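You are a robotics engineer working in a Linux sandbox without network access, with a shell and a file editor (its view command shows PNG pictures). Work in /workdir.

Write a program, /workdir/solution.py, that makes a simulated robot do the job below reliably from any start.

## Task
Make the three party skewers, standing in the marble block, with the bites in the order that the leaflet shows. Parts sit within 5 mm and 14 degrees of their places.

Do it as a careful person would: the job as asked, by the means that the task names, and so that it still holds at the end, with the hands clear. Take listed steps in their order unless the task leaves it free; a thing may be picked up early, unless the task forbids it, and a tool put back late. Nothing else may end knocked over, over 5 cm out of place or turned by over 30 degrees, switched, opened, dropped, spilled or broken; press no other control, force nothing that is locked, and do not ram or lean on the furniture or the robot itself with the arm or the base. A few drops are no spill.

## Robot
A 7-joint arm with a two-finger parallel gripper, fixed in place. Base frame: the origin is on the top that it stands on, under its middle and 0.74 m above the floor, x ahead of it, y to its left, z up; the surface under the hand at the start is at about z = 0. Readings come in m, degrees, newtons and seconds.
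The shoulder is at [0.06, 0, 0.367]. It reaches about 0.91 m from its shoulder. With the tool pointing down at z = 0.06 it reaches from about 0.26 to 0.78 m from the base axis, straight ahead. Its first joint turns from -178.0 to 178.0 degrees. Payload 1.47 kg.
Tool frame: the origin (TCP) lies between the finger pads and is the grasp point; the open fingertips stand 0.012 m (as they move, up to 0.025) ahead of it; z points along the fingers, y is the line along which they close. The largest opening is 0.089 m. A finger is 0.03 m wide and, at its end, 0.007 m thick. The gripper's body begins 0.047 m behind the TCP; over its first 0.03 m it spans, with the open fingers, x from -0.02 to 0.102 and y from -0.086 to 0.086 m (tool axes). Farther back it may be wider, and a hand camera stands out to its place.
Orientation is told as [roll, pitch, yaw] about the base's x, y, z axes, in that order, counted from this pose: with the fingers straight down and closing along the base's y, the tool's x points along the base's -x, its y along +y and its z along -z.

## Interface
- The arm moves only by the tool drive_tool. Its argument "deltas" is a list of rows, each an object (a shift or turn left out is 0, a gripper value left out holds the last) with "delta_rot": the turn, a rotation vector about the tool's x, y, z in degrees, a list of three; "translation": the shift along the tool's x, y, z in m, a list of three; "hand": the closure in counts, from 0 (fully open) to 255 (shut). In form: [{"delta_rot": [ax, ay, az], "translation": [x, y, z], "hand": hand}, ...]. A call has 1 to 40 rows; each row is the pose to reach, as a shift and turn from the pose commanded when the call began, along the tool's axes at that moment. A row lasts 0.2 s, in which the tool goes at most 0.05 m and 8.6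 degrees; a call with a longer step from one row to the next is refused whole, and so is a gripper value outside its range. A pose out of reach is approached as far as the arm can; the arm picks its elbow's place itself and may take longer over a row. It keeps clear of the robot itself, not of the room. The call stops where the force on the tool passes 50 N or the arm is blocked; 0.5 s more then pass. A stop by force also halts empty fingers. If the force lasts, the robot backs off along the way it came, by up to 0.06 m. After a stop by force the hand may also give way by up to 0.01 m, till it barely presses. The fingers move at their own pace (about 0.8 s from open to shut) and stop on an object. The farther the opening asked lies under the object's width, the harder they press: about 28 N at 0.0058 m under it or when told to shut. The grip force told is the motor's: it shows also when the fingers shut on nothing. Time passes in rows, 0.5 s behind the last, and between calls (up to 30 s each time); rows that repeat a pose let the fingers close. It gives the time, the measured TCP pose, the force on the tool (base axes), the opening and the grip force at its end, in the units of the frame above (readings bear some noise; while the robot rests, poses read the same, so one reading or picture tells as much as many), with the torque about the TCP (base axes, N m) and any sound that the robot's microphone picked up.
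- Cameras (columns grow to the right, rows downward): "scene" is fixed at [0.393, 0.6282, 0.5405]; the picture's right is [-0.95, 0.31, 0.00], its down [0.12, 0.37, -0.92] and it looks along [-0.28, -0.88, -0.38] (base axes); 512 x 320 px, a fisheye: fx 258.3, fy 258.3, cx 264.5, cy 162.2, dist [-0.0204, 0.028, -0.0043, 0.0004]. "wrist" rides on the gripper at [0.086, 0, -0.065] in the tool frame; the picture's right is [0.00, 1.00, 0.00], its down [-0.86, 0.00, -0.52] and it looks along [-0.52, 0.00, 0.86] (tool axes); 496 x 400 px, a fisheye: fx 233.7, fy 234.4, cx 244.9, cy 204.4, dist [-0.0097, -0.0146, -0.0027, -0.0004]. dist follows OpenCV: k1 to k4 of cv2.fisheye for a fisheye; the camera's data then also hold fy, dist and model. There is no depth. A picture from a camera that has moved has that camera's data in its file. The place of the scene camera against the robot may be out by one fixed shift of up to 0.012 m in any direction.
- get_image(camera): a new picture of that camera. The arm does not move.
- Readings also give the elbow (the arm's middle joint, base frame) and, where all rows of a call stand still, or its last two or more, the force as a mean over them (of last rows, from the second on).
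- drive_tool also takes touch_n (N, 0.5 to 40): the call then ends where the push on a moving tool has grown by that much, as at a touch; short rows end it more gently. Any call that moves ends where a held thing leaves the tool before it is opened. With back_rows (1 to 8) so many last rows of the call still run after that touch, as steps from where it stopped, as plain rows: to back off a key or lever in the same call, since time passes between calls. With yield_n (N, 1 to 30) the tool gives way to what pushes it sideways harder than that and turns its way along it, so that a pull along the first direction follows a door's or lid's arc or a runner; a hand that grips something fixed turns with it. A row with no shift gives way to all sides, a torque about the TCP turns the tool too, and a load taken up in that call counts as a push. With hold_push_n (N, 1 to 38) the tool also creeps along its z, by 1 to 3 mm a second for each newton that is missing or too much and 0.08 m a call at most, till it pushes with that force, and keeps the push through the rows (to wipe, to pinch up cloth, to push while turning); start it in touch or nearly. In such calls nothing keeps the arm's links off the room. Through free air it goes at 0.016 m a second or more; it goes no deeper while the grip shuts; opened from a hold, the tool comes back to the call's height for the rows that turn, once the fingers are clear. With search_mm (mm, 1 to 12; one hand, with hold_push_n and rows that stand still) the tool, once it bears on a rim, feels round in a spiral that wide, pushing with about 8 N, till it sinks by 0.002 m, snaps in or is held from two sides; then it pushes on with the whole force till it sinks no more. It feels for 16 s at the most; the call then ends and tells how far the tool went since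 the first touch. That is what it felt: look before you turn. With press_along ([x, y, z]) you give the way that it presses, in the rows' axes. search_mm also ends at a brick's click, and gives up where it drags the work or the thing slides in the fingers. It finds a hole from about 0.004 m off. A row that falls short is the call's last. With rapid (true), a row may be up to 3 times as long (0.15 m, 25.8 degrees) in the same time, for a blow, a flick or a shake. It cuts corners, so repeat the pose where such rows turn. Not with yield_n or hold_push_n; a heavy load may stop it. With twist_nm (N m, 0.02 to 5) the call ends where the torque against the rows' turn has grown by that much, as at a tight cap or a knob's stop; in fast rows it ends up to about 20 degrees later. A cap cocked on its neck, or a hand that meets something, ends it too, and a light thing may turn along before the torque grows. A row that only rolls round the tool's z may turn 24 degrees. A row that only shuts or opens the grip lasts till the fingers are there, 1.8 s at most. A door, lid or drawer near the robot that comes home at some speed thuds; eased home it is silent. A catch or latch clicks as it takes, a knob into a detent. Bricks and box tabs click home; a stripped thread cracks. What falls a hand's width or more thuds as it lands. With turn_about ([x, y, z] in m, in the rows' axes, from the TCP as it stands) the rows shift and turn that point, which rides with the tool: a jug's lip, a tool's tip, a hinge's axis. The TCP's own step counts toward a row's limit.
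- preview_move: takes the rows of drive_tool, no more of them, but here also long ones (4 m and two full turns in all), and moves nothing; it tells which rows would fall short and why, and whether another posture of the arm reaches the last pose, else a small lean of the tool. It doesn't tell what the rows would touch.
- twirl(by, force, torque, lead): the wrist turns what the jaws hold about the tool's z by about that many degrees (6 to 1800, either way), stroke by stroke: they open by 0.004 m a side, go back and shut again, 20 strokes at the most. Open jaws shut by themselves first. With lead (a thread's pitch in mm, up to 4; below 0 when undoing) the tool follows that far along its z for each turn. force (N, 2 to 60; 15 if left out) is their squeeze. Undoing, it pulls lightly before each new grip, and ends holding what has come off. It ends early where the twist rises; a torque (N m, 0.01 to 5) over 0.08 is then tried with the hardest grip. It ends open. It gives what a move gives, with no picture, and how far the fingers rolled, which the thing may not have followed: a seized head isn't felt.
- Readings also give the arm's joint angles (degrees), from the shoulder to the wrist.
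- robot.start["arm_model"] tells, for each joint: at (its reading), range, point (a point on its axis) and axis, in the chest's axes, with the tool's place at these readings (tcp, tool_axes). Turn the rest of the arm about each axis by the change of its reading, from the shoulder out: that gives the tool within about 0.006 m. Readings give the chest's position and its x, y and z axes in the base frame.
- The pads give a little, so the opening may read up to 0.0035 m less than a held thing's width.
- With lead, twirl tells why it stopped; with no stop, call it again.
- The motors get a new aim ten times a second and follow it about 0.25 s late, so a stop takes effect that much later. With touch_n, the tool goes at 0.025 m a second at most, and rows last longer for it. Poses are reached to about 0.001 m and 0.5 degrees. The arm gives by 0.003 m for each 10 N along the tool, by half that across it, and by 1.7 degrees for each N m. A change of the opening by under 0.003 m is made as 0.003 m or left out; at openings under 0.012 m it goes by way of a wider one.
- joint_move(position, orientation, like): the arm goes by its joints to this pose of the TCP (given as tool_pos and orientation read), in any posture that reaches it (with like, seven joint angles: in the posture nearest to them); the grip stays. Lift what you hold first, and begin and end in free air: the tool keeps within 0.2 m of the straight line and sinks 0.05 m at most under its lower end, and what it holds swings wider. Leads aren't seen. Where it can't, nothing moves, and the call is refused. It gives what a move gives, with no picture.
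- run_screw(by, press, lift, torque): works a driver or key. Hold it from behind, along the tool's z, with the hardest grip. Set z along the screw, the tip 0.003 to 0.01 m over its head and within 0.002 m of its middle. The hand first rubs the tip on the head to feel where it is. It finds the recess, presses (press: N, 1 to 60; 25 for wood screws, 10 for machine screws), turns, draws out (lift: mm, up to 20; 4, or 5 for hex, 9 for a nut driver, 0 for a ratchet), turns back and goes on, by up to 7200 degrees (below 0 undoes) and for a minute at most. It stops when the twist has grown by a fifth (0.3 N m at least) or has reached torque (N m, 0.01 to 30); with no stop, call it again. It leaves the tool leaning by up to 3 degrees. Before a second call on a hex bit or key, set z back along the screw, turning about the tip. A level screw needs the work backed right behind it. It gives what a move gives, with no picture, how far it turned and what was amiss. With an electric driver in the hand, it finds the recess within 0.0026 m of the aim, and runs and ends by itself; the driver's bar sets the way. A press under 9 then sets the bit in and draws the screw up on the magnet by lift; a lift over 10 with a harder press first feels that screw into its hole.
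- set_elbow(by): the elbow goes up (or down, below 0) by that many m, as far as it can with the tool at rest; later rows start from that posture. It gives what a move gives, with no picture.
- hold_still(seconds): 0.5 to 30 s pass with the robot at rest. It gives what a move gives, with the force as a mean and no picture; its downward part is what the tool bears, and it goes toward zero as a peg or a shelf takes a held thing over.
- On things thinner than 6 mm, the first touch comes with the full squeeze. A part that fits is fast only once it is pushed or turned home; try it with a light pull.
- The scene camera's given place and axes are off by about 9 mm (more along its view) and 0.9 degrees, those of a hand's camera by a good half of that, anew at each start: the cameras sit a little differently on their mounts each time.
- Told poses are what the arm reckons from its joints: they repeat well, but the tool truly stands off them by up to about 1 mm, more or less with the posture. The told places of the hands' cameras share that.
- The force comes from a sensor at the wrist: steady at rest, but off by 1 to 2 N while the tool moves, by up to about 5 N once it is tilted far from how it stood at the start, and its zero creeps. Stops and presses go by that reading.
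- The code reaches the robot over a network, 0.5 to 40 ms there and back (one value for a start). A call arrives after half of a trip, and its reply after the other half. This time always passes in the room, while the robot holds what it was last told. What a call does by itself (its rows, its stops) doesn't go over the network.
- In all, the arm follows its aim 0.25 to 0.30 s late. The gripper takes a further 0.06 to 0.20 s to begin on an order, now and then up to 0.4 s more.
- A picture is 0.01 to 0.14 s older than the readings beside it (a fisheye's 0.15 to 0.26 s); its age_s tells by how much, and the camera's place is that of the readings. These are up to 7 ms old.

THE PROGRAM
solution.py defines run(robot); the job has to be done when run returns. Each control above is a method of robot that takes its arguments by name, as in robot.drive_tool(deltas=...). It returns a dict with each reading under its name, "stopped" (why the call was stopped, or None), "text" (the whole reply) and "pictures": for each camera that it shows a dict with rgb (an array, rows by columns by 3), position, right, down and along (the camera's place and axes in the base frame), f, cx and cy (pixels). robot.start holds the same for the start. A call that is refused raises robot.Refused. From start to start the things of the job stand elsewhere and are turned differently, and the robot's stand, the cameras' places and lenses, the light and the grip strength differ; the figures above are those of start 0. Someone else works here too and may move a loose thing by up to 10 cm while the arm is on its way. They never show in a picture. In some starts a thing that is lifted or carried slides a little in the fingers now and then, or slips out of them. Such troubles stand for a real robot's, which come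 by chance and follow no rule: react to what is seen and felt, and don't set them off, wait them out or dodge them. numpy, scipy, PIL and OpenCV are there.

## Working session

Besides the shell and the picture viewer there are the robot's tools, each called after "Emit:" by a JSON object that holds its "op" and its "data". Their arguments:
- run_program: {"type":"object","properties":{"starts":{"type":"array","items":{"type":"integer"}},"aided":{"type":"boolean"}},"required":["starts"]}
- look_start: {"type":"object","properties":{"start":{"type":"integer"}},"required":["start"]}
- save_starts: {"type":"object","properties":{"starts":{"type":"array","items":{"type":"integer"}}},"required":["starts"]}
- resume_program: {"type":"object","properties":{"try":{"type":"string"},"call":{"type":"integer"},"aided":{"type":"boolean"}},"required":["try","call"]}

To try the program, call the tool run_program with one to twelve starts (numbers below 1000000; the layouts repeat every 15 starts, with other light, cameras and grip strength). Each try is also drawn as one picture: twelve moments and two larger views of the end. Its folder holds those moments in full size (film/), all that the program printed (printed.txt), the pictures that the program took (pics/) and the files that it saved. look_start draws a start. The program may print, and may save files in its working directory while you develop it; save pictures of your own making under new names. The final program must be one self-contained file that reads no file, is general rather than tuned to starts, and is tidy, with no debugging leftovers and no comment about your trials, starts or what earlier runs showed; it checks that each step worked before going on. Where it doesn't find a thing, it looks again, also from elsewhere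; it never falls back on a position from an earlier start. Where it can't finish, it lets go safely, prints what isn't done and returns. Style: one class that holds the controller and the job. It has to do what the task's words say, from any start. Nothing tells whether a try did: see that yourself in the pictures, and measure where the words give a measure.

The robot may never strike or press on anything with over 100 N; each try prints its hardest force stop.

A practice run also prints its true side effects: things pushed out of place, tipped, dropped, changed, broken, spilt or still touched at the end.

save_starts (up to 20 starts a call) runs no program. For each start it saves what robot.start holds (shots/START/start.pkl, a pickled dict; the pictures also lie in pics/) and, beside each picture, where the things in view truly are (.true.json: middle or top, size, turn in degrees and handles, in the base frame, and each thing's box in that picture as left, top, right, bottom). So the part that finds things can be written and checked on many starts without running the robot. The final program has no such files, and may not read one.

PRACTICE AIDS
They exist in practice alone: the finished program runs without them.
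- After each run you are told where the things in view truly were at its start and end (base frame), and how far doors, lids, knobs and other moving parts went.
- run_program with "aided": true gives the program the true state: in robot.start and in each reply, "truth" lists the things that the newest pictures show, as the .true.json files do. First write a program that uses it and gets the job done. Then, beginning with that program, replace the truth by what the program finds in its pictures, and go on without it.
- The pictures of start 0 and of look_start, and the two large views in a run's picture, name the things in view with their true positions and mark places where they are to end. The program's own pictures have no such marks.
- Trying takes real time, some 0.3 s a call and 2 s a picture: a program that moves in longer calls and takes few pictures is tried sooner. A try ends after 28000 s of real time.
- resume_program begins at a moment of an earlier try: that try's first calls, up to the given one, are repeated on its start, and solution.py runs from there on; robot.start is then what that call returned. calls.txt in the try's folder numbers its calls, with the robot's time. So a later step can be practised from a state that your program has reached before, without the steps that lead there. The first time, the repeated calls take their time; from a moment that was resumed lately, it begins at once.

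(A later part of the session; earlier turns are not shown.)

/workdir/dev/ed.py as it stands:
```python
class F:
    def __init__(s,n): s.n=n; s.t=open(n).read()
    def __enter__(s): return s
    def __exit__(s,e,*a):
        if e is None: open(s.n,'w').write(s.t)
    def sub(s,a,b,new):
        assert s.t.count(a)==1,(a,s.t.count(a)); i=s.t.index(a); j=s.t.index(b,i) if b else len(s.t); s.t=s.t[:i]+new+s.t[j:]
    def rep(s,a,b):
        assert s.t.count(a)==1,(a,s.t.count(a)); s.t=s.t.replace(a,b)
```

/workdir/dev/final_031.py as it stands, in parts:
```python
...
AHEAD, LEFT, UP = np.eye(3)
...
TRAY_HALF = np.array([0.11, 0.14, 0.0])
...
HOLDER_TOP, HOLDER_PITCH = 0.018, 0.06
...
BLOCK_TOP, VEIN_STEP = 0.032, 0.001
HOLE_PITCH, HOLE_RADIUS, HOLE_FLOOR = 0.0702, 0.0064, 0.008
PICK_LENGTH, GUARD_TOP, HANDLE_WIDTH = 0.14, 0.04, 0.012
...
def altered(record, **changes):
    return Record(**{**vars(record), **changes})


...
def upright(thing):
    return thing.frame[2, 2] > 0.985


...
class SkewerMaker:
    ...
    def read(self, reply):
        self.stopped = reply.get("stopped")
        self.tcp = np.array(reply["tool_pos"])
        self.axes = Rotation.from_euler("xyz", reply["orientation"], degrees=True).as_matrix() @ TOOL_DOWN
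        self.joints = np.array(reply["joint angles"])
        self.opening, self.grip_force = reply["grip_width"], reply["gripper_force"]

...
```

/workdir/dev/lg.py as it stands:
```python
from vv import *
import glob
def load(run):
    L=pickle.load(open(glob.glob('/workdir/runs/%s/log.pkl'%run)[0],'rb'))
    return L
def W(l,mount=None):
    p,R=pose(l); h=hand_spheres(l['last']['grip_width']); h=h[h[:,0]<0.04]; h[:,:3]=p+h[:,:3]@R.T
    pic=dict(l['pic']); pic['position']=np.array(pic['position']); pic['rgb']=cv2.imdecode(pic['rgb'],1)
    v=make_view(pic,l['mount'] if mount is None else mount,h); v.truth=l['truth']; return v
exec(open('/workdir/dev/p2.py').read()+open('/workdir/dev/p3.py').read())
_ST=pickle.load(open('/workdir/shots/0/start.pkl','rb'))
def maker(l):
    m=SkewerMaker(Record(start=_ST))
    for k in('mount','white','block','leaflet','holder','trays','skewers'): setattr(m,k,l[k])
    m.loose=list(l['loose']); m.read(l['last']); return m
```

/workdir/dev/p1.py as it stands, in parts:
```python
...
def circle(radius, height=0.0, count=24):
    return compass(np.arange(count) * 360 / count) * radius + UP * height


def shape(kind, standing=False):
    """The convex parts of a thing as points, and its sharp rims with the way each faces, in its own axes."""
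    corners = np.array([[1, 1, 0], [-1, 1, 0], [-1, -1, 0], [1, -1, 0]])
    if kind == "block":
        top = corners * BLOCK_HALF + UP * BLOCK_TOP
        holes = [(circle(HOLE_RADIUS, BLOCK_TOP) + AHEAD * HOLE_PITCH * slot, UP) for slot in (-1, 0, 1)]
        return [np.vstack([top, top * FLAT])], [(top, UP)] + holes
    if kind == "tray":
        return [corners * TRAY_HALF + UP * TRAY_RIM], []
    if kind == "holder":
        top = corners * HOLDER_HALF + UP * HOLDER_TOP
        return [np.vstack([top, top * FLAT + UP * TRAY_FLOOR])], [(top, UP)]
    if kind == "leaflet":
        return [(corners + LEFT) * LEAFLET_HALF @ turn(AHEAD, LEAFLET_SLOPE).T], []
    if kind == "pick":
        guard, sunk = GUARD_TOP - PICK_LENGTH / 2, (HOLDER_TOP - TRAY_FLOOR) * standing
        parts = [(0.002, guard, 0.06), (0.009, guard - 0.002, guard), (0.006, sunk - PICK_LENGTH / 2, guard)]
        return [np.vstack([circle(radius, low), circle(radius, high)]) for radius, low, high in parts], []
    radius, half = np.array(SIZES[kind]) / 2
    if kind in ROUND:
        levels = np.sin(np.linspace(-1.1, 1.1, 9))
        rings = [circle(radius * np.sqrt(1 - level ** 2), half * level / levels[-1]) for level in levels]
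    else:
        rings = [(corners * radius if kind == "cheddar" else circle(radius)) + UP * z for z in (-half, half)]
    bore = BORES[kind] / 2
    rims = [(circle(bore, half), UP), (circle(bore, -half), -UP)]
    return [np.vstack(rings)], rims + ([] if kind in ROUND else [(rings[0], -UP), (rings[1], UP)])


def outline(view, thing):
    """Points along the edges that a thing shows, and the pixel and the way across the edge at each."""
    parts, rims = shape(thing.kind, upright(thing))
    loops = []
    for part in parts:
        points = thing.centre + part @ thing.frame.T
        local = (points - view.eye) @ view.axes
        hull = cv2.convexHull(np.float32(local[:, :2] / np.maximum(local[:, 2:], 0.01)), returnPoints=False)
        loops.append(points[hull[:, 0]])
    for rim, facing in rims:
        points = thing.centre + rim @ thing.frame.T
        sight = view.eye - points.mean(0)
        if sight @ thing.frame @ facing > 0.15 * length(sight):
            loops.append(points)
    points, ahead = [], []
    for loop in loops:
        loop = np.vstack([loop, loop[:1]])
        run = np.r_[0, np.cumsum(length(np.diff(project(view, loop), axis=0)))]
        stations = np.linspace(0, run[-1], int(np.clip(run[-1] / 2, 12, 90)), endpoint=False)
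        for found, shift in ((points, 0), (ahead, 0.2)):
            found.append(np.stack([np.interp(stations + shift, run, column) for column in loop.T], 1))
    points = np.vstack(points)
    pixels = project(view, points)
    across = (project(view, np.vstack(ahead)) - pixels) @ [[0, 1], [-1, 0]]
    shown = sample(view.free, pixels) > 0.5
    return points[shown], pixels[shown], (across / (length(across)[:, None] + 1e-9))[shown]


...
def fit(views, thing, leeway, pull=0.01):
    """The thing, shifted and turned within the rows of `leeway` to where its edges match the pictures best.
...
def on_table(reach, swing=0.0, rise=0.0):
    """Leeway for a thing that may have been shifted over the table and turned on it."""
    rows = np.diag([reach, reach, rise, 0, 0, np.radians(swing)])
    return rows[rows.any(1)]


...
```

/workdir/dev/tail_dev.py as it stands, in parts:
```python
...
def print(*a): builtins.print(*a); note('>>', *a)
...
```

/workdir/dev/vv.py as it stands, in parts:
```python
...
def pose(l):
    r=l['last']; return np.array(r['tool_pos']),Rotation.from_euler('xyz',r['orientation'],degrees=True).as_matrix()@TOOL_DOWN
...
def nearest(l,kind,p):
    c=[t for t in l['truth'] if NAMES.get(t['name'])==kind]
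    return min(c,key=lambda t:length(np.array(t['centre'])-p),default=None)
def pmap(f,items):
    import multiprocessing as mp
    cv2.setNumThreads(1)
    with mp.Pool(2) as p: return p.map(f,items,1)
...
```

Emit:
{"op": "run_program", "data": {"starts": [6319,314], "aided": true}}

```text
start 6319: the program ran to its end; ended at 690 s after 477 calls; force stops 0; side effects: none; picture: runs/035_start6319/film.png
truly, at the start (base frame, m): marble block middle [0.452, -0.052, 0.016], turned -73.0 degrees; party pick middle [0.296, 0.246, 0.074], turned -40.0 degrees; cucumber chunk middle [0.232, 0.077, 0.012], turned -40.0 degrees; mozzarella pearl middle [0.606, -0.273, 0.015], turned -40.0 degrees; pierced tomato middle [0.656, -0.316, 0.016], turned -40.0 degrees; queen olive middle [0.555, -0.231, 0.015], turned -40.0 degrees; party pick middle [0.342, 0.207, 0.074], turned -40.0 degrees; salami chunk middle [0.283, 0.035, 0.012], turned -40.0 degrees; cheddar cube middle [0.182, 0.12, 0.014], turned -40.0 degrees; cucumber chunk middle [0.337, 0.1, 0.012], turned -40.0 degrees; pierced tomato middle [0.614, -0.162, 0.016], turned -40.0 degrees; party pick middle [0.388, 0.169, 0.074], turned -40.0 degrees; cheddar cube middle [0.287, 0.142, 0.014], turned -40.0 degrees; salami chunk middle [0.236, 0.185, 0.012], turned -40.0 degrees; mozzarella pearl middle [0.714, -0.247, 0.015], turned -40.0 degrees; queen olive middle [0.664, -0.205, 0.015], turned -40.0 degrees
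truly, at the end (base frame, m): marble block middle [0.452, -0.052, 0.016], turned -73.0 degrees; party pick middle [0.473, -0.118, 0.078], turned -164.0 degrees; cucumber chunk middle [0.453, -0.052, 0.092], turned -51.0 degrees; mozzarella pearl middle [0.432, 0.015, 0.075], turned -153.0 degrees; pierced tomato middle [0.452, -0.052, 0.112], turned 5.0 degrees; queen olive middle [0.432, 0.015, 0.12], turned -156.0 degrees; party pick middle [0.452, -0.052, 0.078], turned -127.0 degrees; salami chunk middle [0.452, -0.052, 0.056], turned 39.0 degrees; cheddar cube middle [0.452, -0.052, 0.074], turned 17.0 degrees; cucumber chunk middle [0.431, 0.015, 0.056], turned -7.0 degrees; pierced tomato middle [0.432, 0.015, 0.098], turned -112.0 degrees; cheddar cube middle [0.474, -0.119, 0.058], turned -163.0 degrees; salami chunk middle [0.472, -0.119, 0.076], turned -8.0 degrees; mozzarella pearl middle [0.473, -0.119, 0.095], turned 20.0 degrees; queen olive middle [0.473, -0.119, 0.117], turned -91.0 degrees; party skewers leaflet middle [0.653, 0.141, 0.133], turned -43.0 degrees
Setback: the salami is not where it was
Setback: the cheddar is not in the fingers
Skewer 1: cucumber, mozzarella, tomato, olive
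Skewer 2: salami, cheddar, cucumber, tomato
Skewer 3: cheddar, salami, mozzarella, olive

start 314: the program ran to its end; ended at 992 s after 697 calls; force stops 0; side effects: none; picture: runs/035_start314/film.png
truly, at the start (base frame, m): marble block middle [0.46, -0.087, 0.016], turned -59.0 degrees; party pick middle [0.323, 0.221, 0.074], turned -48.0 degrees; cucumber chunk middle [0.238, 0.062, 0.012], turned -48.0 degrees; mozzarella pearl middle [0.629, -0.293, 0.015], turned -52.0 degrees; pierced tomato middle [0.67, -0.345, 0.016], turned -52.0 degrees; queen olive middle [0.589, -0.241, 0.015], turned -52.0 degrees; party pick middle [0.364, 0.176, 0.074], turned -48.0 degrees; salami chunk middle [0.283, 0.013, 0.012], turned -48.0 degrees; cheddar cube middle [0.194, 0.11, 0.014], turned -48.0 degrees; cucumber chunk middle [0.345, 0.07, 0.012], turned -48.0 degrees; pierced tomato middle [0.66, -0.186, 0.016], turned -52.0 degrees; party pick middle [0.404, 0.132, 0.074], turned -48.0 degrees; cheddar cube middle [0.301, 0.119, 0.014], turned -48.0 degrees; salami chunk middle [0.256, 0.168, 0.012], turned -48.0 degrees; mozzarella pearl middle [0.741, -0.29, 0.015], turned -52.0 degrees; queen olive middle [0.701, -0.238, 0.015], turned -52.0 degrees
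truly, at the end (base frame, m): marble block middle [0.46, -0.087, 0.016], turned -59.0 degrees; party pick middle [0.496, -0.147, 0.078], turned -75.0 degrees; cucumber chunk middle [0.459, -0.088, 0.092], turned -35.0 degrees; mozzarella pearl middle [0.425, -0.027, 0.075], turned -112.0 degrees; pierced tomato middle [0.46, -0.088, 0.112], turned -141.0 degrees; queen olive middle [0.425, -0.027, 0.12], turned -112.0 degrees; party pick middle [0.46, -0.087, 0.078], turned -116.0 degrees; salami chunk middle [0.46, -0.087, 0.056], turned 27.0 degrees; cheddar cube middle [0.46, -0.088, 0.074], turned -61.0 degrees; cucumber chunk middle [0.425, -0.028, 0.056], turned -92.0 degrees; pierced tomato middle [0.425, -0.027, 0.098], turned -126.0 degrees; cheddar cube middle [0.496, -0.148, 0.058], turned -150.0 degrees; salami chunk middle [0.496, -0.148, 0.076], turned -137.0 degrees; mozzarella pearl middle [0.496, -0.148, 0.095], turned -141.0 degrees; queen olive middle [0.495, -0.148, 0.117], turned -110.0 degrees; pick tray middle [0.29, 0.109, 0.009], turned -48.0 degrees
Setback: the pick does not go in
Setback: the block is not where it should be
Setback: the cheddar is not seen to be in
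Setback: the olive is not where it was
Skewer 1: cucumber, mozzarella, tomato, olive
Skewer 2: salami, cheddar, cucumber, tomato
Skewer 3: cheddar, salami, mozzarella, olive
```

```bash
cd /workdir/dev && cp final_031.py ../solution.py; grep -n -E "mount|hole|  !! |Setback|SET DOWN|check_load" ../runs/035_start6319/out.txt | head -32 | sed 's/stopped in row//;s/the force on the tool changed by as m/touch/' | cut -c1-190; echo; grep -n -E "mount|hole|  !! |Setback|SET DOWN|check_load" ../runs/035_start314/out.txt | head -40 | sed 's/stopped in row//;s/the force on the tool changed by as m/touch/'| cut -c1-190
```

```text
9:  mount [13.2  0.6 -2.1] [-0.4   0.65 -0.3 ] [0.28 0.4  0.77 0.61 0.26 0.46 0.36]
10:  mount [-0.2 -0.2  0.1] [-0.05  0.03  0.21] [0.09 0.14 0.37 0.73 0.21 0.66 0.42]
45:  hole [ 0.4326  0.0142 -0.    ] block [ 0.4532 -0.0529 -0.    ] -72.96 grip [-0.1 -0.  56.9]
47:   !! 57 79.6  9: the force on the tool changed by a [-0.1, 0.1, -163.1] [0.11, 0.0, 0.0] [] [0.4329, 0.0146, 0.1347] [0.0, 1.6, -0.2] 0.0037 25.2
63:  hole [ 0.4532 -0.0529  0.    ] block [ 0.4532 -0.0529 -0.    ] -72.96 grip [ 0.9 -0.  56.9]
65:   !! 84 111.4  8: the force on the tool changed by a [-0.1, 0.1, -162.9] [-0.01, -0.03, -0.01] [] [0.4523, -0.0528, 0.136] [-0.3, 0.2, -0.2] 0.0039 25.7
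81:  hole [ 0.4738 -0.1201  0.    ] block [ 0.4532 -0.0529 -0.    ] -72.96 grip [ 0.2  0.  56.8]
83:   !! 111 143.3  8: the force on the tool changed by a [0.3, -0.1, 17.0] [0.05, 0.0, -0.01] [] [0.4742, -0.1194, 0.1344] [-0.1, 0.3, 0.1] 0.0039 25.6
98:  hole [ 0.4326  0.0142 -0.    ] block [ 0.4532 -0.0529 -0.    ] -72.96 grip [ 7.8 -0.  22.3]
111:>> Setback: the salami is not where it was
128:  hole [ 0.4532 -0.0529  0.    ] block [ 0.4532 -0.0529 -0.    ] -72.96 grip [ 7.5 -0.  22.6]
144:   !! 199 279.9  7: the held thing left the tool; the  [0.3, -29.8, -130.4] [0.04, -0.06, 0.0] [] [0.3089, 0.1695, 0.0874] [-0.4, -0.2, 0.4] 0.0207 0.0
145:>> Setback: the cheddar is not in the fingers
159:  hole [ 0.4738 -0.1201  0.    ] block [ 0.4532 -0.0529 -0.    ] -72.96 grip [-7.8  0.  20.3]
161:   !! 222 326.3  23: the force on the tool changed by  [0.2, 30.0, 17.1] [0.03, 0.02, -0.02] [] [0.477, -0.1191, 0.0791] [0.1, -0.2, 0.6] 0.0228 8.1
176:  hole [ 0.4326  0.0142 -0.    ] block [ 0.4532 -0.0529 -0.    ] -72.96 grip [-7.2  0.  18.8]
192:  hole [ 0.4532 -0.0529  0.    ] block [ 0.4532 -0.0529 -0.    ] -72.96 grip [ 7.4 -0.  19.7]
208:  hole [ 0.4738 -0.1201  0.    ] block [ 0.4532 -0.0529 -0.    ] -72.96 grip [ 7.4 -0.  22.3]
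224:  hole [ 0.4326  0.0142 -0.    ] block [ 0.4532 -0.0529 -0.    ] -72.96 grip [-7.9 -0.  18.9]
240:  hole [ 0.4532 -0.0529  0.    ] block [ 0.4532 -0.0529 -0.    ] -72.96 grip [ 7.6  0.  22.2]
256:  hole [ 0.4738 -0.1201  0.    ] block [ 0.4532 -0.0529 -0.    ] -72.96 grip [-7.4 -0.  19.2]
258:   !! 386 571.4  16: the force on the tool changed by  [0.1, 30.0, -148.0] [-0.02, -0.02, -0.01] [] [0.4714, -0.1231, 0.1153] [-0.1, 0.6, 0.6] 0.0253 7.9
273:  hole [ 0.4326  0.0142 -0.    ] block [ 0.4532 -0.0529 -0.    ] -72.96 grip [-7.6  0.  19.8]
289:  hole [ 0.4532 -0.0529  0.    ] block [ 0.4532 -0.0529 -0.    ] -72.96 grip [-7.2 -0.  18.5]
291:   !! 441 644.7  13: the force on the tool changed by  [-0.1, 29.9, -163.0] [-0.08, 0.0, -0.04] [] [0.4504, -0.0536, 0.1307] [0.1, 0.6, 0.5] 0.0255 6.9
306:  hole [ 0.4738 -0.1201  0.    ] block [ 0.4532 -0.0529 -0.    ] -72.96 grip [-7.3 -0.  20. ]

9:  mount [ 4.5 -1.9 -4.2] [ 0.07 -0.29  0.31] [0.28 0.56 0.51 0.62 0.29 0.63 0.42]
10:  mount [0.5 0.5 0.1] [ 0.09 -0.09  0.22] [0.07 0.49 0.45 0.54 0.08 0.49 0.13]
43:  hole [ 0.4256 -0.0268 -0.    ] block [ 0.4607 -0.0877 -0.    ] -60.07 grip [ 0.4 -0.  57.3]
45:   !! 55 77.7  4: the force on the tool changed by a [0.2, 0.0, 29.9] [-0.01, -0.02, 0.01] [] [0.4266, -0.0264, 0.1583] [-0.2, 0.1, -0.5] 0.004 25.8
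46:   !! 58 80.8  4: the force on the tool changed by a [0.2, 0.0, 29.9] [-0.01, -0.02, 0.01] [] [0.4274, -0.0254, 0.1578] [-0.1, 0.1, -0.2] 0.0036 25.6
47:   !! 61 84.0  4: the force on the tool changed by a [0.3, 0.0, 29.9] [0.0, 0.03, 0.01] [] [0.4252, -0.0271, 0.1563] [-0.3, 0.3, 0.3] 0.0036 25.6
48:   !! 64 87.2  4: the force on the tool changed by a [0.2, 0.0, 29.9] [-0.02, 0.03, -0.01] [] [0.4258, -0.0253, 0.1561] [0.0, 0.8, 0.7] 0.0036 25.4
49:   !! 67 90.4  4: the force on the tool changed by a [0.3, 0.0, 29.9] [-0.01, 0.05, 0.01] [] [0.4271, -0.0276, 0.1559] [-0.3, 0.6, 0.8] 0.0036 25.9
50:   !! 70 93.6  4: the force on the tool changed by a [0.2, 0.0, 29.9] [-0.13, -0.01, 0.0] [] [0.4276, -0.0245, 0.1555] [-0.1, 1.0, -0.2] 0.0036 25.9
51:   !! 73 96.9  4: the force on the tool changed by a [0.2, 0.0, 29.9] [-0.02, 0.05, 0.0] [] [0.4264, -0.0281, 0.155] [-0.1, 0.4, 0.3] 0.0036 26.0
52:   !! 76 100.1  4: the force on the tool changed by a [0.2, 0.0, 29.9] [-0.06, -0.01, 0.0] [] [0.4283, -0.0273, 0.155] [0.0, 0.5, -0.3] 0.0036 25.2
53:   !! 79 103.4  4: the force on the tool changed by a [0.2, 0.0, 29.9] [-0.06, -0.03, 0.0] [] [0.4249, -0.0262, 0.1545] [-0.3, 0.6, -0.4] 0.0036 25.6
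54:   !! 82 106.7  5: the force on the tool changed by a [0.2, 0.0, 29.9] [-0.05, -0.01, 0.0] [] [0.4293, -0.0249, 0.154] [-0.2, 0.6, 0.1] 0.0036 25.6
55:   !! 85 110.0  5: the force on the tool changed by a [0.2, 0.0, 29.9] [-0.03, -0.04, 0.0] [] [0.4243, -0.0281, 0.1538] [-0.1, 0.2, -0.1] 0.0036 24.9
56:>> Setback: the pick does not go in
58:  SET DOWN
87:  hole [ 0.4256 -0.0268 -0.    ] block [ 0.4607 -0.0877 -0.    ] -60.07 grip [-38.   -0.   33.3]
103:>> Setback: the block is not where it should be
105:  SET DOWN
106:   !! 193 285.8  14: the force on the tool changed by  [0.0, -20.2, 92.4] [0.03, -0.07, 0.0] [] [0.4301, -0.2978, 0.0296] [-0.6, 0.3, 0.1] 0.004 25.3
135:  hole [ 0.4252 -0.0273  0.    ] block [ 0.4604 -0.0881  0.    ] -59.91 grip [23.9  0.  55.9]
137:   !! 252 390.0  4: the force on the tool changed by a [0.1, -33.8, -149.9] [-0.06, 0.06, 0.02] [] [0.4355, -0.0221, 0.1603] [0.2, 0.5, -0.8] 0.004 25.6
138:   !! 255 394.3  9: the force on the tool changed by a [0.0, -33.8, -149.8] [-0.01, 0.01, 0.04] [] [0.4334, -0.0226, 0.1363] [-0.2, 0.5, -0.1] 0.004 25.6
154:  hole [ 0.4604 -0.0881  0.    ] block [ 0.4604 -0.0881  0.    ] -59.91 grip [-0.  -0.  57.3]
156:   !! 281 427.0  9: the force on the tool changed by a [0.2, 0.1, 30.1] [-0.01, 0.01, 0.01] [] [0.4604, -0.0884, 0.1345] [0.1, 0.1, -0.5] 0.004 25.3
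172:  hole [ 0.4956 -0.1488  0.    ] block [ 0.4604 -0.0881  0.    ] -59.91 grip [ 0.8  0.  56.3]
174:   !! 309 459.3  9: the force on the tool changed by a [0.1, -0.1, 30.2] [0.03, 0.04, 0.0] [] [0.4964, -0.1485, 0.1337] [0.3, 0.2, -0.5] 0.004 25.2
189:  hole [ 0.4252 -0.0273  0.    ] block [ 0.4604 -0.0881  0.    ] -59.91 grip [-7.6 -0.  22.4]
205:  hole [ 0.4604 -0.0881  0.    ] block [ 0.4604 -0.0881  0.    ] -59.91 grip [ 7.1  0.  22.2]
221:  hole [ 0.4956 -0.1488  0.    ] block [ 0.4604 -0.0881  0.    ] -59.91 grip [ 7.   0.  20.3]
224:>> Setback: the cheddar is not seen to be in
226:  SET DOWN
240:  hole [ 0.4956 -0.1488  0.    ] block [ 0.4604 -0.0881  0.    ] -59.91 grip [-6.9 -0.  20.3]
242:   !! 422 627.5  23: the force on the tool changed by  [-0.2, 30.1, 29.9] [-0.08, -0.03, 0.05] [] [0.4994, -0.1463, 0.0789] [-0.3, 0.6, -0.3] 0.0228 8.3
257:  hole [ 0.4252 -0.0273  0.    ] block [ 0.4604 -0.0881  0.    ] -59.91 grip [-7.  -0.  19.5]
259:   !! 450 664.0  20: the force on the tool changed by  [0.2, 30.0, 45.2] [-0.04, -0.04, 0.04] [] [0.4277, -0.0242, 0.0952] [-0.5, 0.2, -0.6] 0.0244 4.8
274:  hole [ 0.4604 -0.0881  0.    ] block [ 0.4604 -0.0881  0.    ] -59.91 grip [ 6.8 -0.  20.4]
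290:  hole [ 0.4956 -0.1488  0.    ] block [ 0.4604 -0.0881  0.    ] -59.91 grip [-6.8 -0.  22.6]
306:  hole [ 0.4252 -0.0273  0.    ] block [ 0.4604 -0.0881  0.    ] -59.91 grip [-7.3  0.  18.6]
308:   !! 532 783.7  16: the force on the tool changed by  [0.1, 30.1, 45.1] [-0.11, 0.02, 0.03] [] [0.4276, -0.0252, 0.1171] [0.0, 0.6, -0.3] 0.0256 7.9
```

```bash
cd /workdir && sed -n 52,56p runs/035_start314/calls.txt; cat > solution.py <<'E'
import numpy as np
from scipy.spatial.transform import Rotation
def run(robot):
    s=robot.start; p0=np.array(s['tool_pos']); R=Rotation.from_euler('xyz',s['orientation'],degrees=True).as_matrix()@np.diag([-1.,1,-1])
    print(p0,s['orientation'],R[:,0].round(2),R[:,1].round(2))
    aim=np.zeros(3)
    def go(to,step,**k):
        nonlocal aim
        d=np.array(to)-aim; n=int(max(1,np.ceil(np.abs(d).max()/step)))
        rows=[{'translation':(d*i/n).tolist()} for i in range(1,n+1)]
        r=robot.drive_tool(deltas=rows+rows[-1:],**k); now=R.T@(np.array(r['tool_pos'])-p0)
        aim=aim+d*np.clip((now-aim)@d/(d@d),0,1) if r['stopped'] else np.array(to,float)
        return now,r
    go([0,0,0.006],0.01)
    for y in np.arange(-3,3.1,0.75):
        row=[]
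        for x in np.arange(-3.75,3.8,0.75):
            go([x/1000,y/1000,0.0058],0.01)
            now,r=go([x/1000,y/1000,0.015],0.0008,touch_n=3)
            row.append('%4.1f%s'%(now[2]*1000,' ' if r['stopped'] else '*'))
            go([x/1000,y/1000,0.006],0.01)
        print('%5.2f'%y,' '.join(row))
    robot.get_image(camera='wrist')
E
```

```text
52 74.2 s hold_still
53 74.2 s get_image
54 76.4 s drive_tool
55 77.7 s drive_tool
56 78.6 s drive_tool
```

Emit:
{"op": "resume_program", "data": {"try": "035_start314", "call": 54}}

```text
start 314: the program ran to its end; ended at 516 s after 299 calls; force stops 0; side effects: pick2 is still touched; picture: runs/036_start314/film.png
truly, at the start (base frame, m): marble block middle [0.46, -0.087, 0.016], turned -59.0 degrees; party pick middle [0.323, 0.221, 0.074], turned -48.0 degrees; cucumber chunk middle [0.238, 0.062, 0.012], turned -48.0 degrees; mozzarella pearl middle [0.629, -0.293, 0.015], turned -52.0 degrees; pierced tomato middle [0.67, -0.345, 0.016], turned -52.0 degrees; queen olive middle [0.589, -0.241, 0.015], turned -52.0 degrees; party pick middle [0.364, 0.176, 0.074], turned -48.0 degrees; salami chunk middle [0.283, 0.013, 0.012], turned -48.0 degrees; cheddar cube middle [0.194, 0.11, 0.014], turned -48.0 degrees; cucumber chunk middle [0.345, 0.07, 0.012], turned -48.0 degrees; pierced tomato middle [0.66, -0.186, 0.016], turned -52.0 degrees; party pick middle [0.404, 0.132, 0.074], turned -48.0 degrees; cheddar cube middle [0.301, 0.119, 0.014], turned -48.0 degrees; salami chunk middle [0.256, 0.168, 0.012], turned -48.0 degrees; mozzarella pearl middle [0.741, -0.29, 0.015], turned -52.0 degrees; queen olive middle [0.701, -0.238, 0.015], turned -52.0 degrees
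truly, at the end (base frame, m): marble block middle [0.46, -0.087, 0.016], turned -59.0 degrees; party pick middle [0.323, 0.221, 0.074], turned -48.0 degrees; cucumber chunk middle [0.238, 0.062, 0.012], turned -48.0 degrees; mozzarella pearl middle [0.629, -0.293, 0.015], turned -52.0 degrees; pierced tomato middle [0.67, -0.345, 0.016], turned -52.0 degrees; queen olive middle [0.589, -0.241, 0.015], turned -52.0 degrees; party pick middle [0.364, 0.176, 0.074], turned -48.0 degrees; salami chunk middle [0.283, 0.013, 0.012], turned -48.0 degrees; cheddar cube middle [0.194, 0.11, 0.014], turned -48.0 degrees; cucumber chunk middle [0.345, 0.07, 0.012], turned -48.0 degrees; pierced tomato middle [0.66, -0.186, 0.016], turned -52.0 degrees; party pick middle [0.41, -0.033, 0.107], turned -112.0 degrees; cheddar cube middle [0.301, 0.119, 0.014], turned -48.0 degrees; salami chunk middle [0.256, 0.168, 0.012], turned -48.0 degrees; mozzarella pearl middle [0.741, -0.29, 0.015], turned -52.0 degrees; queen olive middle [0.701, -0.238, 0.015], turned -52.0 degrees
[ 0.4257 -0.0265  0.166 ] [0.2, 0.0, 29.9] [-0.87 -0.5   0.  ] [-0.5   0.87  0.  ]
-3.00  6.8   6.9   6.9   7.2   7.2   7.3   7.1   7.1   7.3   7.4   7.4 
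-2.25 15.4*  7.6   7.7   7.7   7.8   7.8   7.8   7.6   7.9   7.7   7.9 
-1.50  8.3   8.2   8.3   8.3   8.2   8.5   8.4   8.4   8.7   8.8   8.8 
-0.75  9.1   9.1   9.1   9.5   9.6   9.9   9.8  10.0  10.3  10.4  11.0 
 0.00 10.9  11.1  11.4  11.9  12.0  12.3  12.7  13.0  13.4  13.5  13.5*
 0.75 13.8* 13.6* 13.8* 14.0* 13.9* 14.0* 14.1* 14.2  14.2* 14.2* 14.4*
 1.50 14.4* 14.3* 14.6* 14.5* 14.7* 14.6* 14.7* 14.5* 14.6* 14.7* 14.8*
 2.25 14.4* 14.5* 14.6* 14.7* 15.0* 14.8* 14.6* 15.0* 14.9* 14.7* 14.5*
 3.00 14.9* 15.0* 15.2* 14.3* 14.8* 14.6* 14.8* 15.0* 14.8* 14.9* 14.4*
```

```bash
cd /workdir/dev && cp final_031.py ../solution.py && for k in 0 1 2 3; do cp p$k.py old/p${k}_031.py; done && python - <<'E'
from ed import F
with F('p1.py') as f:
    f.rep('''    if kind == "tray":
        return [corners * TRAY_HALF''','''    if kind == "hole":
        return [], [(circle(HOLE_RADIUS, BLOCK_TOP), UP)]
    if kind == "tray":
        return [corners * TRAY_HALF''')
    f.rep('''    parts, rims = shape(thing.kind, upright(thing))
''','''    parts, rims = shape(thing.kind, upright(thing) and thing.centre[2] < HOLDER_TOP + PICK_LENGTH / 2)
''')
E
cat vv.py | head -30; cat > t_al.py <<'E'
from lg import *
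import re
def est(l,slot,slid=0):
    h=l['held']; p,R=pose(l); v=W(l); b=l['block']
    hole0=b.centre+b.frame[:,0]*HOLE_PITCH*(slot-1)
    hole=fit([v],Record(kind='hole',centre=hole0,frame=np.eye(3)),on_table(0.004),pull=0.02)
    pick=altered(h,centre=p+R@h.grip+UP*slid,frame=R@h.in_hand)
    arm=pick.centre-p; ax=np.array([R[:,1]*0.05,np.cross(R[:,1],UP)*0.025])
    lee=np.c_[np.cross(ax,arm),ax]
    f=fit([v],pick,lee,pull=0.02)
    foot=lambda q:q.centre-q.frame[:,2]*PICK_LENGTH/2
    ways=np.array([np.cross(R[:,1],UP),R[:,1]])
    return v,hole,f,ways@(hole.centre-hole0),ways@(foot(f)-foot(pick)),ways@(foot(f)-hole.centre),ways
def job(run):
    L=load(run); out=[]; T=open('/workdir/runs/%s/out.txt'%run).read().split('\n')
    for i,l in enumerate(L):
        h=l['held']
        if l['tag']=='place' and h and h.kind=='pick' and L[i-1]['tag']!='place' and l['truth'] and abs(h.tilt)<25:
            slot=[k for k in range(3) if not l['skewers'][k]][0]
            v,hole,f,dh,df,off,ways=est(l,slot)
            k=[j for j,s in enumerate(T) if s.startswith('  look %d '%i)][0]; n=0
            for s in T[k+1:]:
                if s.startswith('  look'): break
                n+='changed by' in s
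            t=nearest(l,'pick',f.centre)
            out.append((run,i,h.tilt,n,hole.support,f.support,*(dh*1000),*(df*1000),*(off*1000),*(1000*ways@(f.centre-t['centre']))))
    return out
if __name__=='__main__':
    runs=[d.split('/')[-2] for d in sorted(glob.glob('/workdir/runs/0[23]*/log.pkl')) if d.split('/')[-2]>'021']
    R=sum(pmap(job,runs),[]); print(len(R)); A=np.array([r[3:] for r in R])
    print('touches',np.bincount(A[:,0].astype(int))); print('median',np.median(A,0).round(2)); print('sd',A.std(0).round(2)); print('min',A.min(0).round(2))
    for r in R:
        if r[3]>1 or np.hypot(r[10],r[11])>2.0 or r[4]<0.45 or r[5]<0.35: print('%s %d t%d n=%d sup %.2f %.2f hole %.1f %.1f foot %.1f %.1f off %.1f %.1f err %.1f %.1f'%r)
E
python t_al.py
```

```text
import sys; sys.path.insert(0,'/workdir/dev')
exec(open('/workdir/dev/p0.py').read()+open('/workdir/dev/p1.py').read())
from ds import *
from mont import mont
import time
np.set_printoptions(precision=2,suppress=True,linewidth=200)
def pose(l):
    r=l['last']; return np.array(r['tool_pos']),Rotation.from_euler('xyz',r['orientation'],degrees=True).as_matrix()@TOOL_DOWN
def V(l,mount=np.zeros(6)):
    p,R=pose(l); h=hand_spheres(l['last']['grip_width']); h=h[h[:,0]<0.04]; h[:,:3]=p+h[:,:3]@R.T
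    pic=dict(l['pic']); pic['position']=np.array(pic['position']); return make_view(pic,mount,h)
def draw(v,things,scale=1.0,crop=None,mask=False):
    im=np.uint8(v.rgb[:,:,::-1]).copy()
    if mask: im[v.free<.5]=im[v.free<.5]//2+np.uint8([100,0,100])
    o=np.zeros(2)
    if crop is not None:
        o=np.clip(np.int32(project(v,things[0].centre))-crop//2,0,[496-crop,400-crop]); im=im[o[1]:o[1]+crop,o[0]:o[0]+crop]
    im=cv2.resize(im,None,fx=scale,fy=scale,interpolation=cv2.INTER_CUBIC)
    for t,c in zip(things,[(0,255,0)]+[(255,0,255)]*30):
        for p in outline(v,t)[1]: cv2.circle(im,np.int32((p-o+.5)*scale).tolist(),1 if scale>2 else 0,c,-1)
    return im
def label(im,s): cv2.putText(im,s,(2,12),0,0.42,(0,255,255),1); return im
def show(ims,cols): cv2.imwrite('/workdir/v/m.png',mont(ims,cols))
import os
MOUNTS=pickle.load(open('/workdir/data/mounts.p','rb')) if os.path.exists('/workdir/data/mounts.p') else {}
RUNS=[r for r in RUNS if not r.startswith('013')]
def thing_of(t):
    k=NAMES.get(t['name'],'block'); c=np.array(t['centre'],float)
    if k=='block': c=c*FLAT
    elif c[2]<0.02: c[2]=0.004+SIZES[k][1]/2
115
touches [  2 104   0   3   0   0   0   0   0   0   2   3   1]
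median [ 1.    0.76  0.44 -0.47 -0.1   1.24 -0.17  1.59  0.03  0.51  0.02]
sd [2.21 0.09 0.06 0.51 0.37 1.31 0.75 1.56 6.6  1.91 1.51]
min [  0.     0.45   0.17  -1.92  -1.04  -5.44  -2.52  -6.57 -70.23 -15.11 -14.39]
021_start200 15 t0 n=1 sup 0.76 0.42 hole -0.3 0.3 foot 2.3 -1.1 off 3.0 -0.6 err -0.2 -0.4
021_start201 21 t0 n=1 sup 0.69 0.45 hole -0.7 0.0 foot 1.4 -0.6 off 1.4 -1.6 err 0.5 0.1
021_start201 27 t0 n=1 sup 0.86 0.45 hole -0.5 -0.1 foot 1.9 -0.0 off 2.1 1.5 err 0.7 0.2
021_start203 22 t10 n=1 sup 0.60 0.30 hole -0.8 -0.4 foot 0.4 0.9 off 1.2 1.7 err -0.4 0.8
021_start203 28 t20 n=1 sup 0.57 0.26 hole -0.1 0.6 foot -4.2 -0.1 off -4.2 -0.7 err -2.7 -0.0
021_start204 15 t0 n=1 sup 0.72 0.45 hole -0.3 0.6 foot 1.4 -0.6 off 1.6 -1.3 err 1.2 -0.3
021_start206 15 t0 n=1 sup 0.79 0.49 hole -0.4 -0.4 foot 1.4 -0.3 off 3.1 0.5 err -1.3 0.3
021_start206 21 t0 n=1 sup 0.79 0.48 hole -0.6 -0.2 foot 1.7 -0.5 off 1.8 1.4 err -0.4 0.6
021_start207 15 t0 n=1 sup 0.79 0.42 hole -0.3 -0.6 foot 0.8 -1.0 off 2.1 -0.2 err 0.5 0.3
021_start207 27 t0 n=1 sup 0.81 0.44 hole -1.4 0.2 foot 2.4 0.5 off 3.7 1.1 err 0.2 0.4
021_start208 15 t0 n=1 sup 0.69 0.41 hole -1.2 0.0 foot 0.6 -1.2 off 2.0 -1.5 err -0.0 -0.5
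021_start208 27 t10 n=3 sup 0.69 0.30 hole -1.1 0.5 foot 2.1 -0.1 off 3.3 -0.7 err 0.3 -0.2
021_start209 20 t0 n=1 sup 0.62 0.41 hole -1.3 0.4 foot 2.1 -0.6 off 3.3 0.2 err 1.2 -0.4
021_start209 26 t0 n=1 sup 0.73 0.47 hole -0.4 -0.2 foot 1.6 -0.3 off 2.5 0.0 err 0.5 0.2
021_start209 32 t0 n=1 sup 0.70 0.45 hole 0.3 -0.0 foot 2.9 -0.2 off 2.8 1.0 err -0.3 -0.1
021_start210 21 t0 n=1 sup 0.80 0.47 hole -0.1 -0.4 foot 1.9 0.7 off 1.9 0.8 err 1.0 0.3
021_start210 27 t10 n=1 sup 0.78 0.37 hole -0.6 -0.1 foot 1.9 0.8 off 3.0 0.8 err 0.5 0.4
021_start211 15 t10 n=1 sup 0.59 0.45 hole -0.5 -0.7 foot 0.4 0.5 off 1.2 2.0 err 0.3 0.4
021_start211 21 t10 n=1 sup 0.73 0.34 hole -0.5 0.2 foot 3.0 -0.4 off 4.0 -0.3 err 1.1 0.3
021_start211 27 t10 n=1 sup 0.63 0.35 hole -0.8 0.3 foot 0.7 -0.3 off 2.0 -1.1 err 1.3 -0.4
023_start211 14 t10 n=1 sup 0.55 0.43 hole -0.2 -1.0 foot 1.7 0.7 off 1.8 1.8 err 0.7 0.6
023_start211 20 t10 n=1 sup 0.68 0.31 hole -0.5 -0.5 foot 1.2 0.6 off 2.3 0.9 err 1.0 0.7
023_start211 26 t10 n=1 sup 0.65 0.35 hole -0.6 0.2 foot 1.3 0.1 off 2.6 0.3 err 1.1 0.6
024_start208 125 t10 n=1 sup 0.58 0.32 hole 0.1 0.4 foot 0.7 -0.5 off 0.4 -0.5 err 0.1 -0.2
024_start208 397 t10 n=3 sup 0.85 0.33 hole -1.0 0.1 foot 1.4 0.0 off 3.5 -70.2 err -0.2 0.3
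025_start201 21 t0 n=1 sup 0.68 0.45 hole -0.8 -0.1 foot 2.1 -0.7 off 1.9 -2.6 err 0.8 -0.7
025_start201 27 t0 n=1 sup 0.87 0.45 hole -0.6 0.0 foot 3.1 -0.3 off 3.3 -0.1 err 0.0 -0.1
025_start203 148 t20 n=0 sup 0.81 0.24 hole 0.0 0.1 foot 4.9 -2.5 off 7.8 -0.3 err -10.8 -5.7
025_start204 73 t0 n=1 sup 0.74 0.43 hole -0.2 -0.6 foot -0.1 0.4 off -0.2 3.1 err 0.1 0.6
026_start205 23 t0 n=1 sup 0.80 0.43 hole -0.3 -0.4 foot 1.2 1.0 off 1.7 1.2 err -0.9 0.8
026_start207 43 t0 n=1 sup 0.76 0.44 hole -0.6 -0.6 foot 1.4 1.0 off 1.9 1.3 err -0.0 0.6
027_start203 68 t20 n=0 sup 0.81 0.17 hole 0.4 0.2 foot -5.1 -2.2 off -4.4 -1.1 err -15.1 -14.4
027_start206 43 t0 n=1 sup 0.76 0.48 hole -0.5 -0.7 foot 1.5 -0.4 off 2.3 -0.6 err -0.3 0.1
027_start206 61 t0 n=1 sup 0.82 0.50 hole -0.9 -0.6 foot 1.7 -1.1 off 3.1 -0.1 err -0.1 0.7
027_start212 80 t0 n=10 sup 0.75 0.40 hole -0.7 -0.5 foot -0.2 -0.5 off 0.9 0.0 err 1.2 -0.1
027_start212 146 t0 n=11 sup 0.69 0.38 hole -0.1 0.6 foot 2.2 0.6 off 1.9 0.7 err 1.3 -0.1
027_start212 287 t0 n=11 sup 0.67 0.39 hole -0.7 0.0 foot 1.2 0.6 off 1.9 1.0 err 0.2 0.4
027_start212 352 t0 n=10 sup 0.77 0.42 hole -0.4 0.2 foot 2.4 0.8 off 3.1 0.9 err 0.3 -0.2
027_start212 414 t0 n=3 sup 0.69 0.38 hole -1.1 -0.1 foot 0.6 -1.5 off 1.0 -0.8 err 1.1 -0.2
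027_start212 539 t0 n=1 sup 0.73 0.38 hole -1.2 -0.2 foot 1.2 1.3 off 2.2 1.4 err 0.1 0.2
028_start215 21 t0 n=1 sup 0.84 0.48 hole -0.4 -0.2 foot 1.6 -0.0 off 2.7 0.1 err -0.4 -0.8
028_start215 27 t0 n=12 sup 0.45 0.34 hole 0.6 -0.0 foot -5.4 0.2 off -6.6 -1.3 err -1.3 0.4
028_start217 15 t0 n=1 sup 0.77 0.47 hole -1.2 0.2 foot 0.9 0.8 off 2.2 1.2 err 0.1 0.0
028_start217 21 t0 n=1 sup 0.85 0.43 hole -0.3 0.3 foot 1.4 -1.1 off 1.9 -1.0 err 0.0 -0.2
028_start217 27 t0 n=1 sup 0.88 0.40 hole -1.1 -0.3 foot 1.7 -0.9 off 2.6 -0.6 err 0.0 0.2
028_start218 27 t20 n=1 sup 0.67 0.40 hole -0.4 0.1 foot 1.0 0.5 off 1.6 2.0 err -0.8 0.4
028_start219 15 t0 n=1 sup 0.71 0.46 hole -0.5 -0.1 foot 1.3 0.1 off 2.1 -0.0 err 0.6 0.1
028_start220 21 t0 n=1 sup 0.60 0.39 hole -0.6 -0.3 foot 2.1 -1.0 off 1.5 -1.5 err 0.4 -0.9
028_start220 27 t0 n=1 sup 0.72 0.40 hole -1.7 -0.3 foot 2.1 -0.8 off 2.4 -1.4 err 0.8 -0.5
028_start221 15 t0 n=1 sup 0.76 0.41 hole -1.2 -0.3 foot 0.7 0.5 off 2.1 1.9 err 0.5 -0.1
028_start221 21 t0 n=1 sup 0.73 0.40 hole -0.8 -0.3 foot 1.5 -1.0 off 2.5 -2.0 err 0.8 -0.6
028_start221 27 t0 n=1 sup 0.75 0.38 hole -0.3 -0.2 foot 1.7 -1.0 off 1.7 -1.8 err 1.0 -0.1
028_start222 15 t0 n=1 sup 0.70 0.48 hole -1.2 -0.2 foot 1.8 0.3 off 3.3 0.1 err 0.3 0.2
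028_start222 21 t0 n=1 sup 0.80 0.48 hole -0.6 -0.3 foot 1.4 -0.1 off 2.2 1.0 err 0.5 -0.1
028_start222 27 t0 n=1 sup 0.78 0.41 hole -1.4 -0.4 foot 1.5 0.7 off 2.0 1.0 err 0.0 0.8
029_start215 23 t0 n=1 sup 0.85 0.48 hole -0.3 0.0 foot 2.4 0.3 off 2.8 0.2 err 1.5 -0.1
029_start215 29 t0 n=1 sup 0.87 0.52 hole -0.3 -0.4 foot 0.3 -0.3 off 2.4 0.1 err -0.7 -0.2
029_start224 27 t0 n=1 sup 0.89 0.54 hole -0.1 -0.6 foot 1.9 -0.3 off 2.1 0.9 err 1.2 -0.5
029_start225 15 t0 n=1 sup 0.84 0.49 hole -0.4 0.1 foot 1.1 -0.3 off 1.8 -1.0 err 0.9 -0.0
029_start225 21 t0 n=1 sup 0.87 0.48 hole 0.3 0.1 foot 2.4 0.1 off 2.3 -0.2 err 1.2 0.2
035_start314 15 t0 n=11 sup 0.77 0.47 hole -1.9 0.2 foot 0.8 -0.0 off 2.9 0.7 err 0.7 -0.6
035_start314 62 t0 n=1 sup 0.83 0.46 hole -0.3 0.8 foot 0.6 0.2 off 2.0 0.6 err 1.2 -0.4
035_start6319 27 t0 n=1 sup 0.90 0.56 hole 0.2 0.1 foot 2.6 -2.1 off 2.7 -1.8 err 1.1 -1.1
```

```bash
cd /workdir && cat > solution.py <<'E'
import numpy as np
from scipy.spatial.transform import Rotation
def run(robot):
    s=robot.start; p0=np.array(s['tool_pos']); R=Rotation.from_euler('xyz',s['orientation'],degrees=True).as_matrix()@np.diag([-1.,1,-1])
    aim=np.zeros(3)
    def go(to,step,hold=1):
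        nonlocal aim
        to=np.array(to)/1000; d=to-aim; n=int(max(1,np.ceil(np.abs(d).max()/step)))
        rows=[{'translation':(d*i/n).tolist()} for i in range(1,n+1)]
        r=robot.drive_tool(deltas=rows+rows[-1:]*hold); aim=to
        return R.T@(np.array(r['tool_pos'])-p0)*1000,R.T@r['ft_force']
    robot.get_image(camera='wrist')
    for z in (5,6,6.5,7,7.5,8): print(z,*[v.round(1) for v in go([0,0,z],0.001,3)])
    go([0,0,3],0.01); robot.get_image(camera='wrist')
    G=sorted([(x,y) for x in range(-4,5) for y in range(-3,4)],key=lambda p:np.hypot(*p)); M={}
    for x,y in G:
        go([x,y,3],0.01); now,f=go([x,y,7.8],0.002,3); M[x,y]=f[2]; go([x,y,3],0.01)
    for y in range(-3,4): print('%2d'%y,' '.join('%5.1f'%M[x,y] for x in range(-4,5)))
    go([0,0,3],0.01); robot.get_image(camera='wrist'); print(*[v.round(1) for v in go([0,0,7.8],0.002,3)])
E
```

```text
(no output)
```

Emit:
{"op": "resume_program", "data": {"try": "035_start314", "call": 54}}

```text
start 314: the program ran to its end; ended at 315 s after 201 calls; force stops 0; side effects: pick2 is still touched; picture: runs/037_start314/film.png
truly, at the start (base frame, m): marble block middle [0.46, -0.087, 0.016], turned -59.0 degrees; party pick middle [0.323, 0.221, 0.074], turned -48.0 degrees; cucumber chunk middle [0.238, 0.062, 0.012], turned -48.0 degrees; mozzarella pearl middle [0.629, -0.293, 0.015], turned -52.0 degrees; pierced tomato middle [0.67, -0.345, 0.016], turned -52.0 degrees; queen olive middle [0.589, -0.241, 0.015], turned -52.0 degrees; party pick middle [0.364, 0.176, 0.074], turned -48.0 degrees; salami chunk middle [0.283, 0.013, 0.012], turned -48.0 degrees; cheddar cube middle [0.194, 0.11, 0.014], turned -48.0 degrees; cucumber chunk middle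 [0.345, 0.07, 0.012], turned -48.0 degrees; pierced tomato middle [0.66, -0.186, 0.016], turned -52.0 degrees; party pick middle [0.404, 0.132, 0.074], turned -48.0 degrees; cheddar cube middle [0.301, 0.119, 0.014], turned -48.0 degrees; salami chunk middle [0.256, 0.168, 0.012], turned -48.0 degrees; mozzarella pearl middle [0.741, -0.29, 0.015], turned -52.0 degrees; queen olive middle [0.701, -0.238, 0.015], turned -52.0 degrees
truly, at the end (base frame, m): marble block middle [0.46, -0.087, 0.016], turned -59.0 degrees; party pick middle [0.323, 0.221, 0.074], turned -48.0 degrees; cucumber chunk middle [0.238, 0.062, 0.012], turned -48.0 degrees; mozzarella pearl middle [0.629, -0.293, 0.015], turned -52.0 degrees; pierced tomato middle [0.67, -0.345, 0.016], turned -52.0 degrees; queen olive middle [0.589, -0.241, 0.015], turned -52.0 degrees; party pick middle [0.364, 0.176, 0.074], turned -48.0 degrees; salami chunk middle [0.283, 0.013, 0.012], turned -48.0 degrees; cheddar cube middle [0.194, 0.11, 0.014], turned -48.0 degrees; cucumber chunk middle [0.345, 0.07, 0.012], turned -48.0 degrees; pierced tomato middle [0.66, -0.186, 0.016], turned -52.0 degrees; party pick middle [0.425, -0.027, 0.103], turned -114.0 degrees; cheddar cube middle [0.301, 0.119, 0.014], turned -48.0 degrees; salami chunk middle [0.256, 0.168, 0.012], turned -48.0 degrees; mozzarella pearl middle [0.741, -0.29, 0.015], turned -52.0 degrees; queen olive middle [0.701, -0.238, 0.015], turned -52.0 degrees
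5 [-0.8 -0.4  4.4] [-0.3  0.1  0.3]
6 [-0.8 -0.6  5.6] [-0.2  0.6  0.3]
6.5 [-1.  -0.5  6.4] [-0.1  0.3  0.4]
7 [-1.  -0.6  6.4] [-0.5  0.1  0.4]
7.5 [-1.2 -0.6  6.8] [-0.4  0.3 -1.4]
8 [-1.1 -0.5  6.8] [-0.2  0.1 -2. ]
-3   0.3   0.2   0.6   0.0   0.3   0.4   0.3   0.8   0.3
-2   0.3   0.6  -0.3  -1.0   0.4   0.2   0.5   0.8   0.3
-1   0.6   0.5  -1.2  -0.8   0.7   0.3   0.3   0.0   0.3
 0   0.8   0.0   0.4  -2.3  -2.6   0.4   0.0   0.3   0.1
 1   0.9  -1.0   0.2   0.2  -2.5   0.2   0.8   0.2   0.1
 2   0.4   0.4   0.5   0.6   0.1   0.2   0.4   0.5   0.5
 3   0.2   0.6   0.3   0.3   0.3   0.3   0.4   0.5   0.4
[-0.5 -0.7  7.4] [0.  0.6 0.5]
```

```bash
cd /workdir && cat > dev/x_cap.py <<'E'
import numpy as np
from scipy.spatial.transform import Rotation
def run(robot):
    s=robot.start; p0=np.array(s['tool_pos']); R=Rotation.from_euler('xyz',s['orientation'],degrees=True).as_matrix()@np.diag([-1.,1,-1])
    aim=np.zeros(3)
    def go(to,step=0.02,**k):
        nonlocal aim
        to=np.array(to)/1000; d=to-aim; n=int(max(1,np.ceil(np.linalg.norm(d)/step)))
        rows=[{'translation':(d*i/n).tolist()} for i in range(1,n+1)]
        r=robot.drive_tool(deltas=rows+rows[-1:],**k); now=R.T@(np.array(r['tool_pos'])-p0)
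        aim=aim+d*np.clip((now-aim)@d/(d@d+1e-12),0,1) if r['stopped'] else to
        return now*1000
    def probe(x,y,touch):
        go([x,y,-32]); now=go([x,y,5],0.005,touch_n=touch)
        if now[2]<-11: go([x,y,-32])
        return now
    def regrip():
        robot.drive_tool(deltas=[{'hand':186}]); go([0,0,-10]); go([0,0,0],0.006); robot.drive_tool(deltas=[{'hand':255}]); go([0,0,-32])
    for touch in (3,8):
      for u in ((1,0),(-1,0),(0,1),(0,-1)):
        row=[]
        for r in (1,1.5,2,2.5,3,4):
            regrip(); now=probe(r*u[0],r*u[1],touch)
            if now[2]>-11: row.append('%.1f:in'%r); continue
            for k,p in enumerate([(0,0),(1.4,0),(-1.4,0),(0,1.4),(0,-1.4),(2.8,0),(-2.8,0),(4,0),(-4,0),(5.5,0),(-5.5,0)]):
                if probe(*p,touch)[2]>-11: break
            else: print(touch,u,row,r,'lost'); return
            row.append('%.1f:miss(%.1f,%.1f,%.1f)+%d'%(r,*now[:2],now[2]+24,k))
        print(touch,u,' '.join(row))
E
cp dev/x_cap.py solution.py
```

```text
(no output)
```

Emit:
{"op": "resume_program", "data": {"try": "035_start6319", "call": 57}}

```text
start 6319: the program ran to its end; ended at 165 s after 75 calls; force stops 0; side effects: pick2 is still touched; picture: runs/038_start6319/film.png
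truly, at the start (base frame, m): marble block middle [0.452, -0.052, 0.016], turned -73.0 degrees; party pick middle [0.296, 0.246, 0.074], turned -40.0 degrees; cucumber chunk middle [0.232, 0.077, 0.012], turned -40.0 degrees; mozzarella pearl middle [0.606, -0.273, 0.015], turned -40.0 degrees; pierced tomato middle [0.656, -0.316, 0.016], turned -40.0 degrees; queen olive middle [0.555, -0.231, 0.015], turned -40.0 degrees; party pick middle [0.342, 0.207, 0.074], turned -40.0 degrees; salami chunk middle [0.283, 0.035, 0.012], turned -40.0 degrees; cheddar cube middle [0.182, 0.12, 0.014], turned -40.0 degrees; cucumber chunk middle [0.337, 0.1, 0.012], turned -40.0 degrees; pierced tomato middle [0.614, -0.162, 0.016], turned -40.0 degrees; party pick middle [0.388, 0.169, 0.074], turned -40.0 degrees; cheddar cube middle [0.287, 0.142, 0.014], turned -40.0 degrees; salami chunk middle [0.236, 0.185, 0.012], turned -40.0 degrees; mozzarella pearl middle [0.714, -0.247, 0.015], turned -40.0 degrees; queen olive middle [0.664, -0.205, 0.015], turned -40.0 degrees
truly, at the end (base frame, m): marble block middle [0.45, -0.052, 0.016], turned -72.0 degrees; party pick middle [0.296, 0.246, 0.074], turned -40.0 degrees; cucumber chunk middle [0.232, 0.077, 0.012], turned -40.0 degrees; mozzarella pearl middle [0.606, -0.273, 0.015], turned -40.0 degrees; pierced tomato middle [0.656, -0.316, 0.016], turned -40.0 degrees; queen olive middle [0.555, -0.231, 0.015], turned -40.0 degrees; party pick middle [0.342, 0.207, 0.074], turned -40.0 degrees; salami chunk middle [0.282, 0.035, 0.012], turned -40.0 degrees; cheddar cube middle [0.182, 0.12, 0.014], turned -40.0 degrees; cucumber chunk middle [0.337, 0.1, 0.012], turned -40.0 degrees; pierced tomato middle [0.614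, -0.162, 0.016], turned -40.0 degrees; party pick middle [0.426, 0.013, 0.09], turned -18.0 degrees; cheddar cube middle [0.287, 0.142, 0.014], turned -40.0 degrees; salami chunk middle [0.236, 0.185, 0.012], turned -40.0 degrees; mozzarella pearl middle [0.714, -0.247, 0.015], turned -40.0 degrees; queen olive middle [0.664, -0.205, 0.015], turned -40.0 degrees
3 (1, 0) ['1.0:in', '1.5:in', '2.0:miss(2.9,-0.3,-0.4)+0', '2.5:miss(3.0,0.1,-0.4)+0'] 3 lost
```

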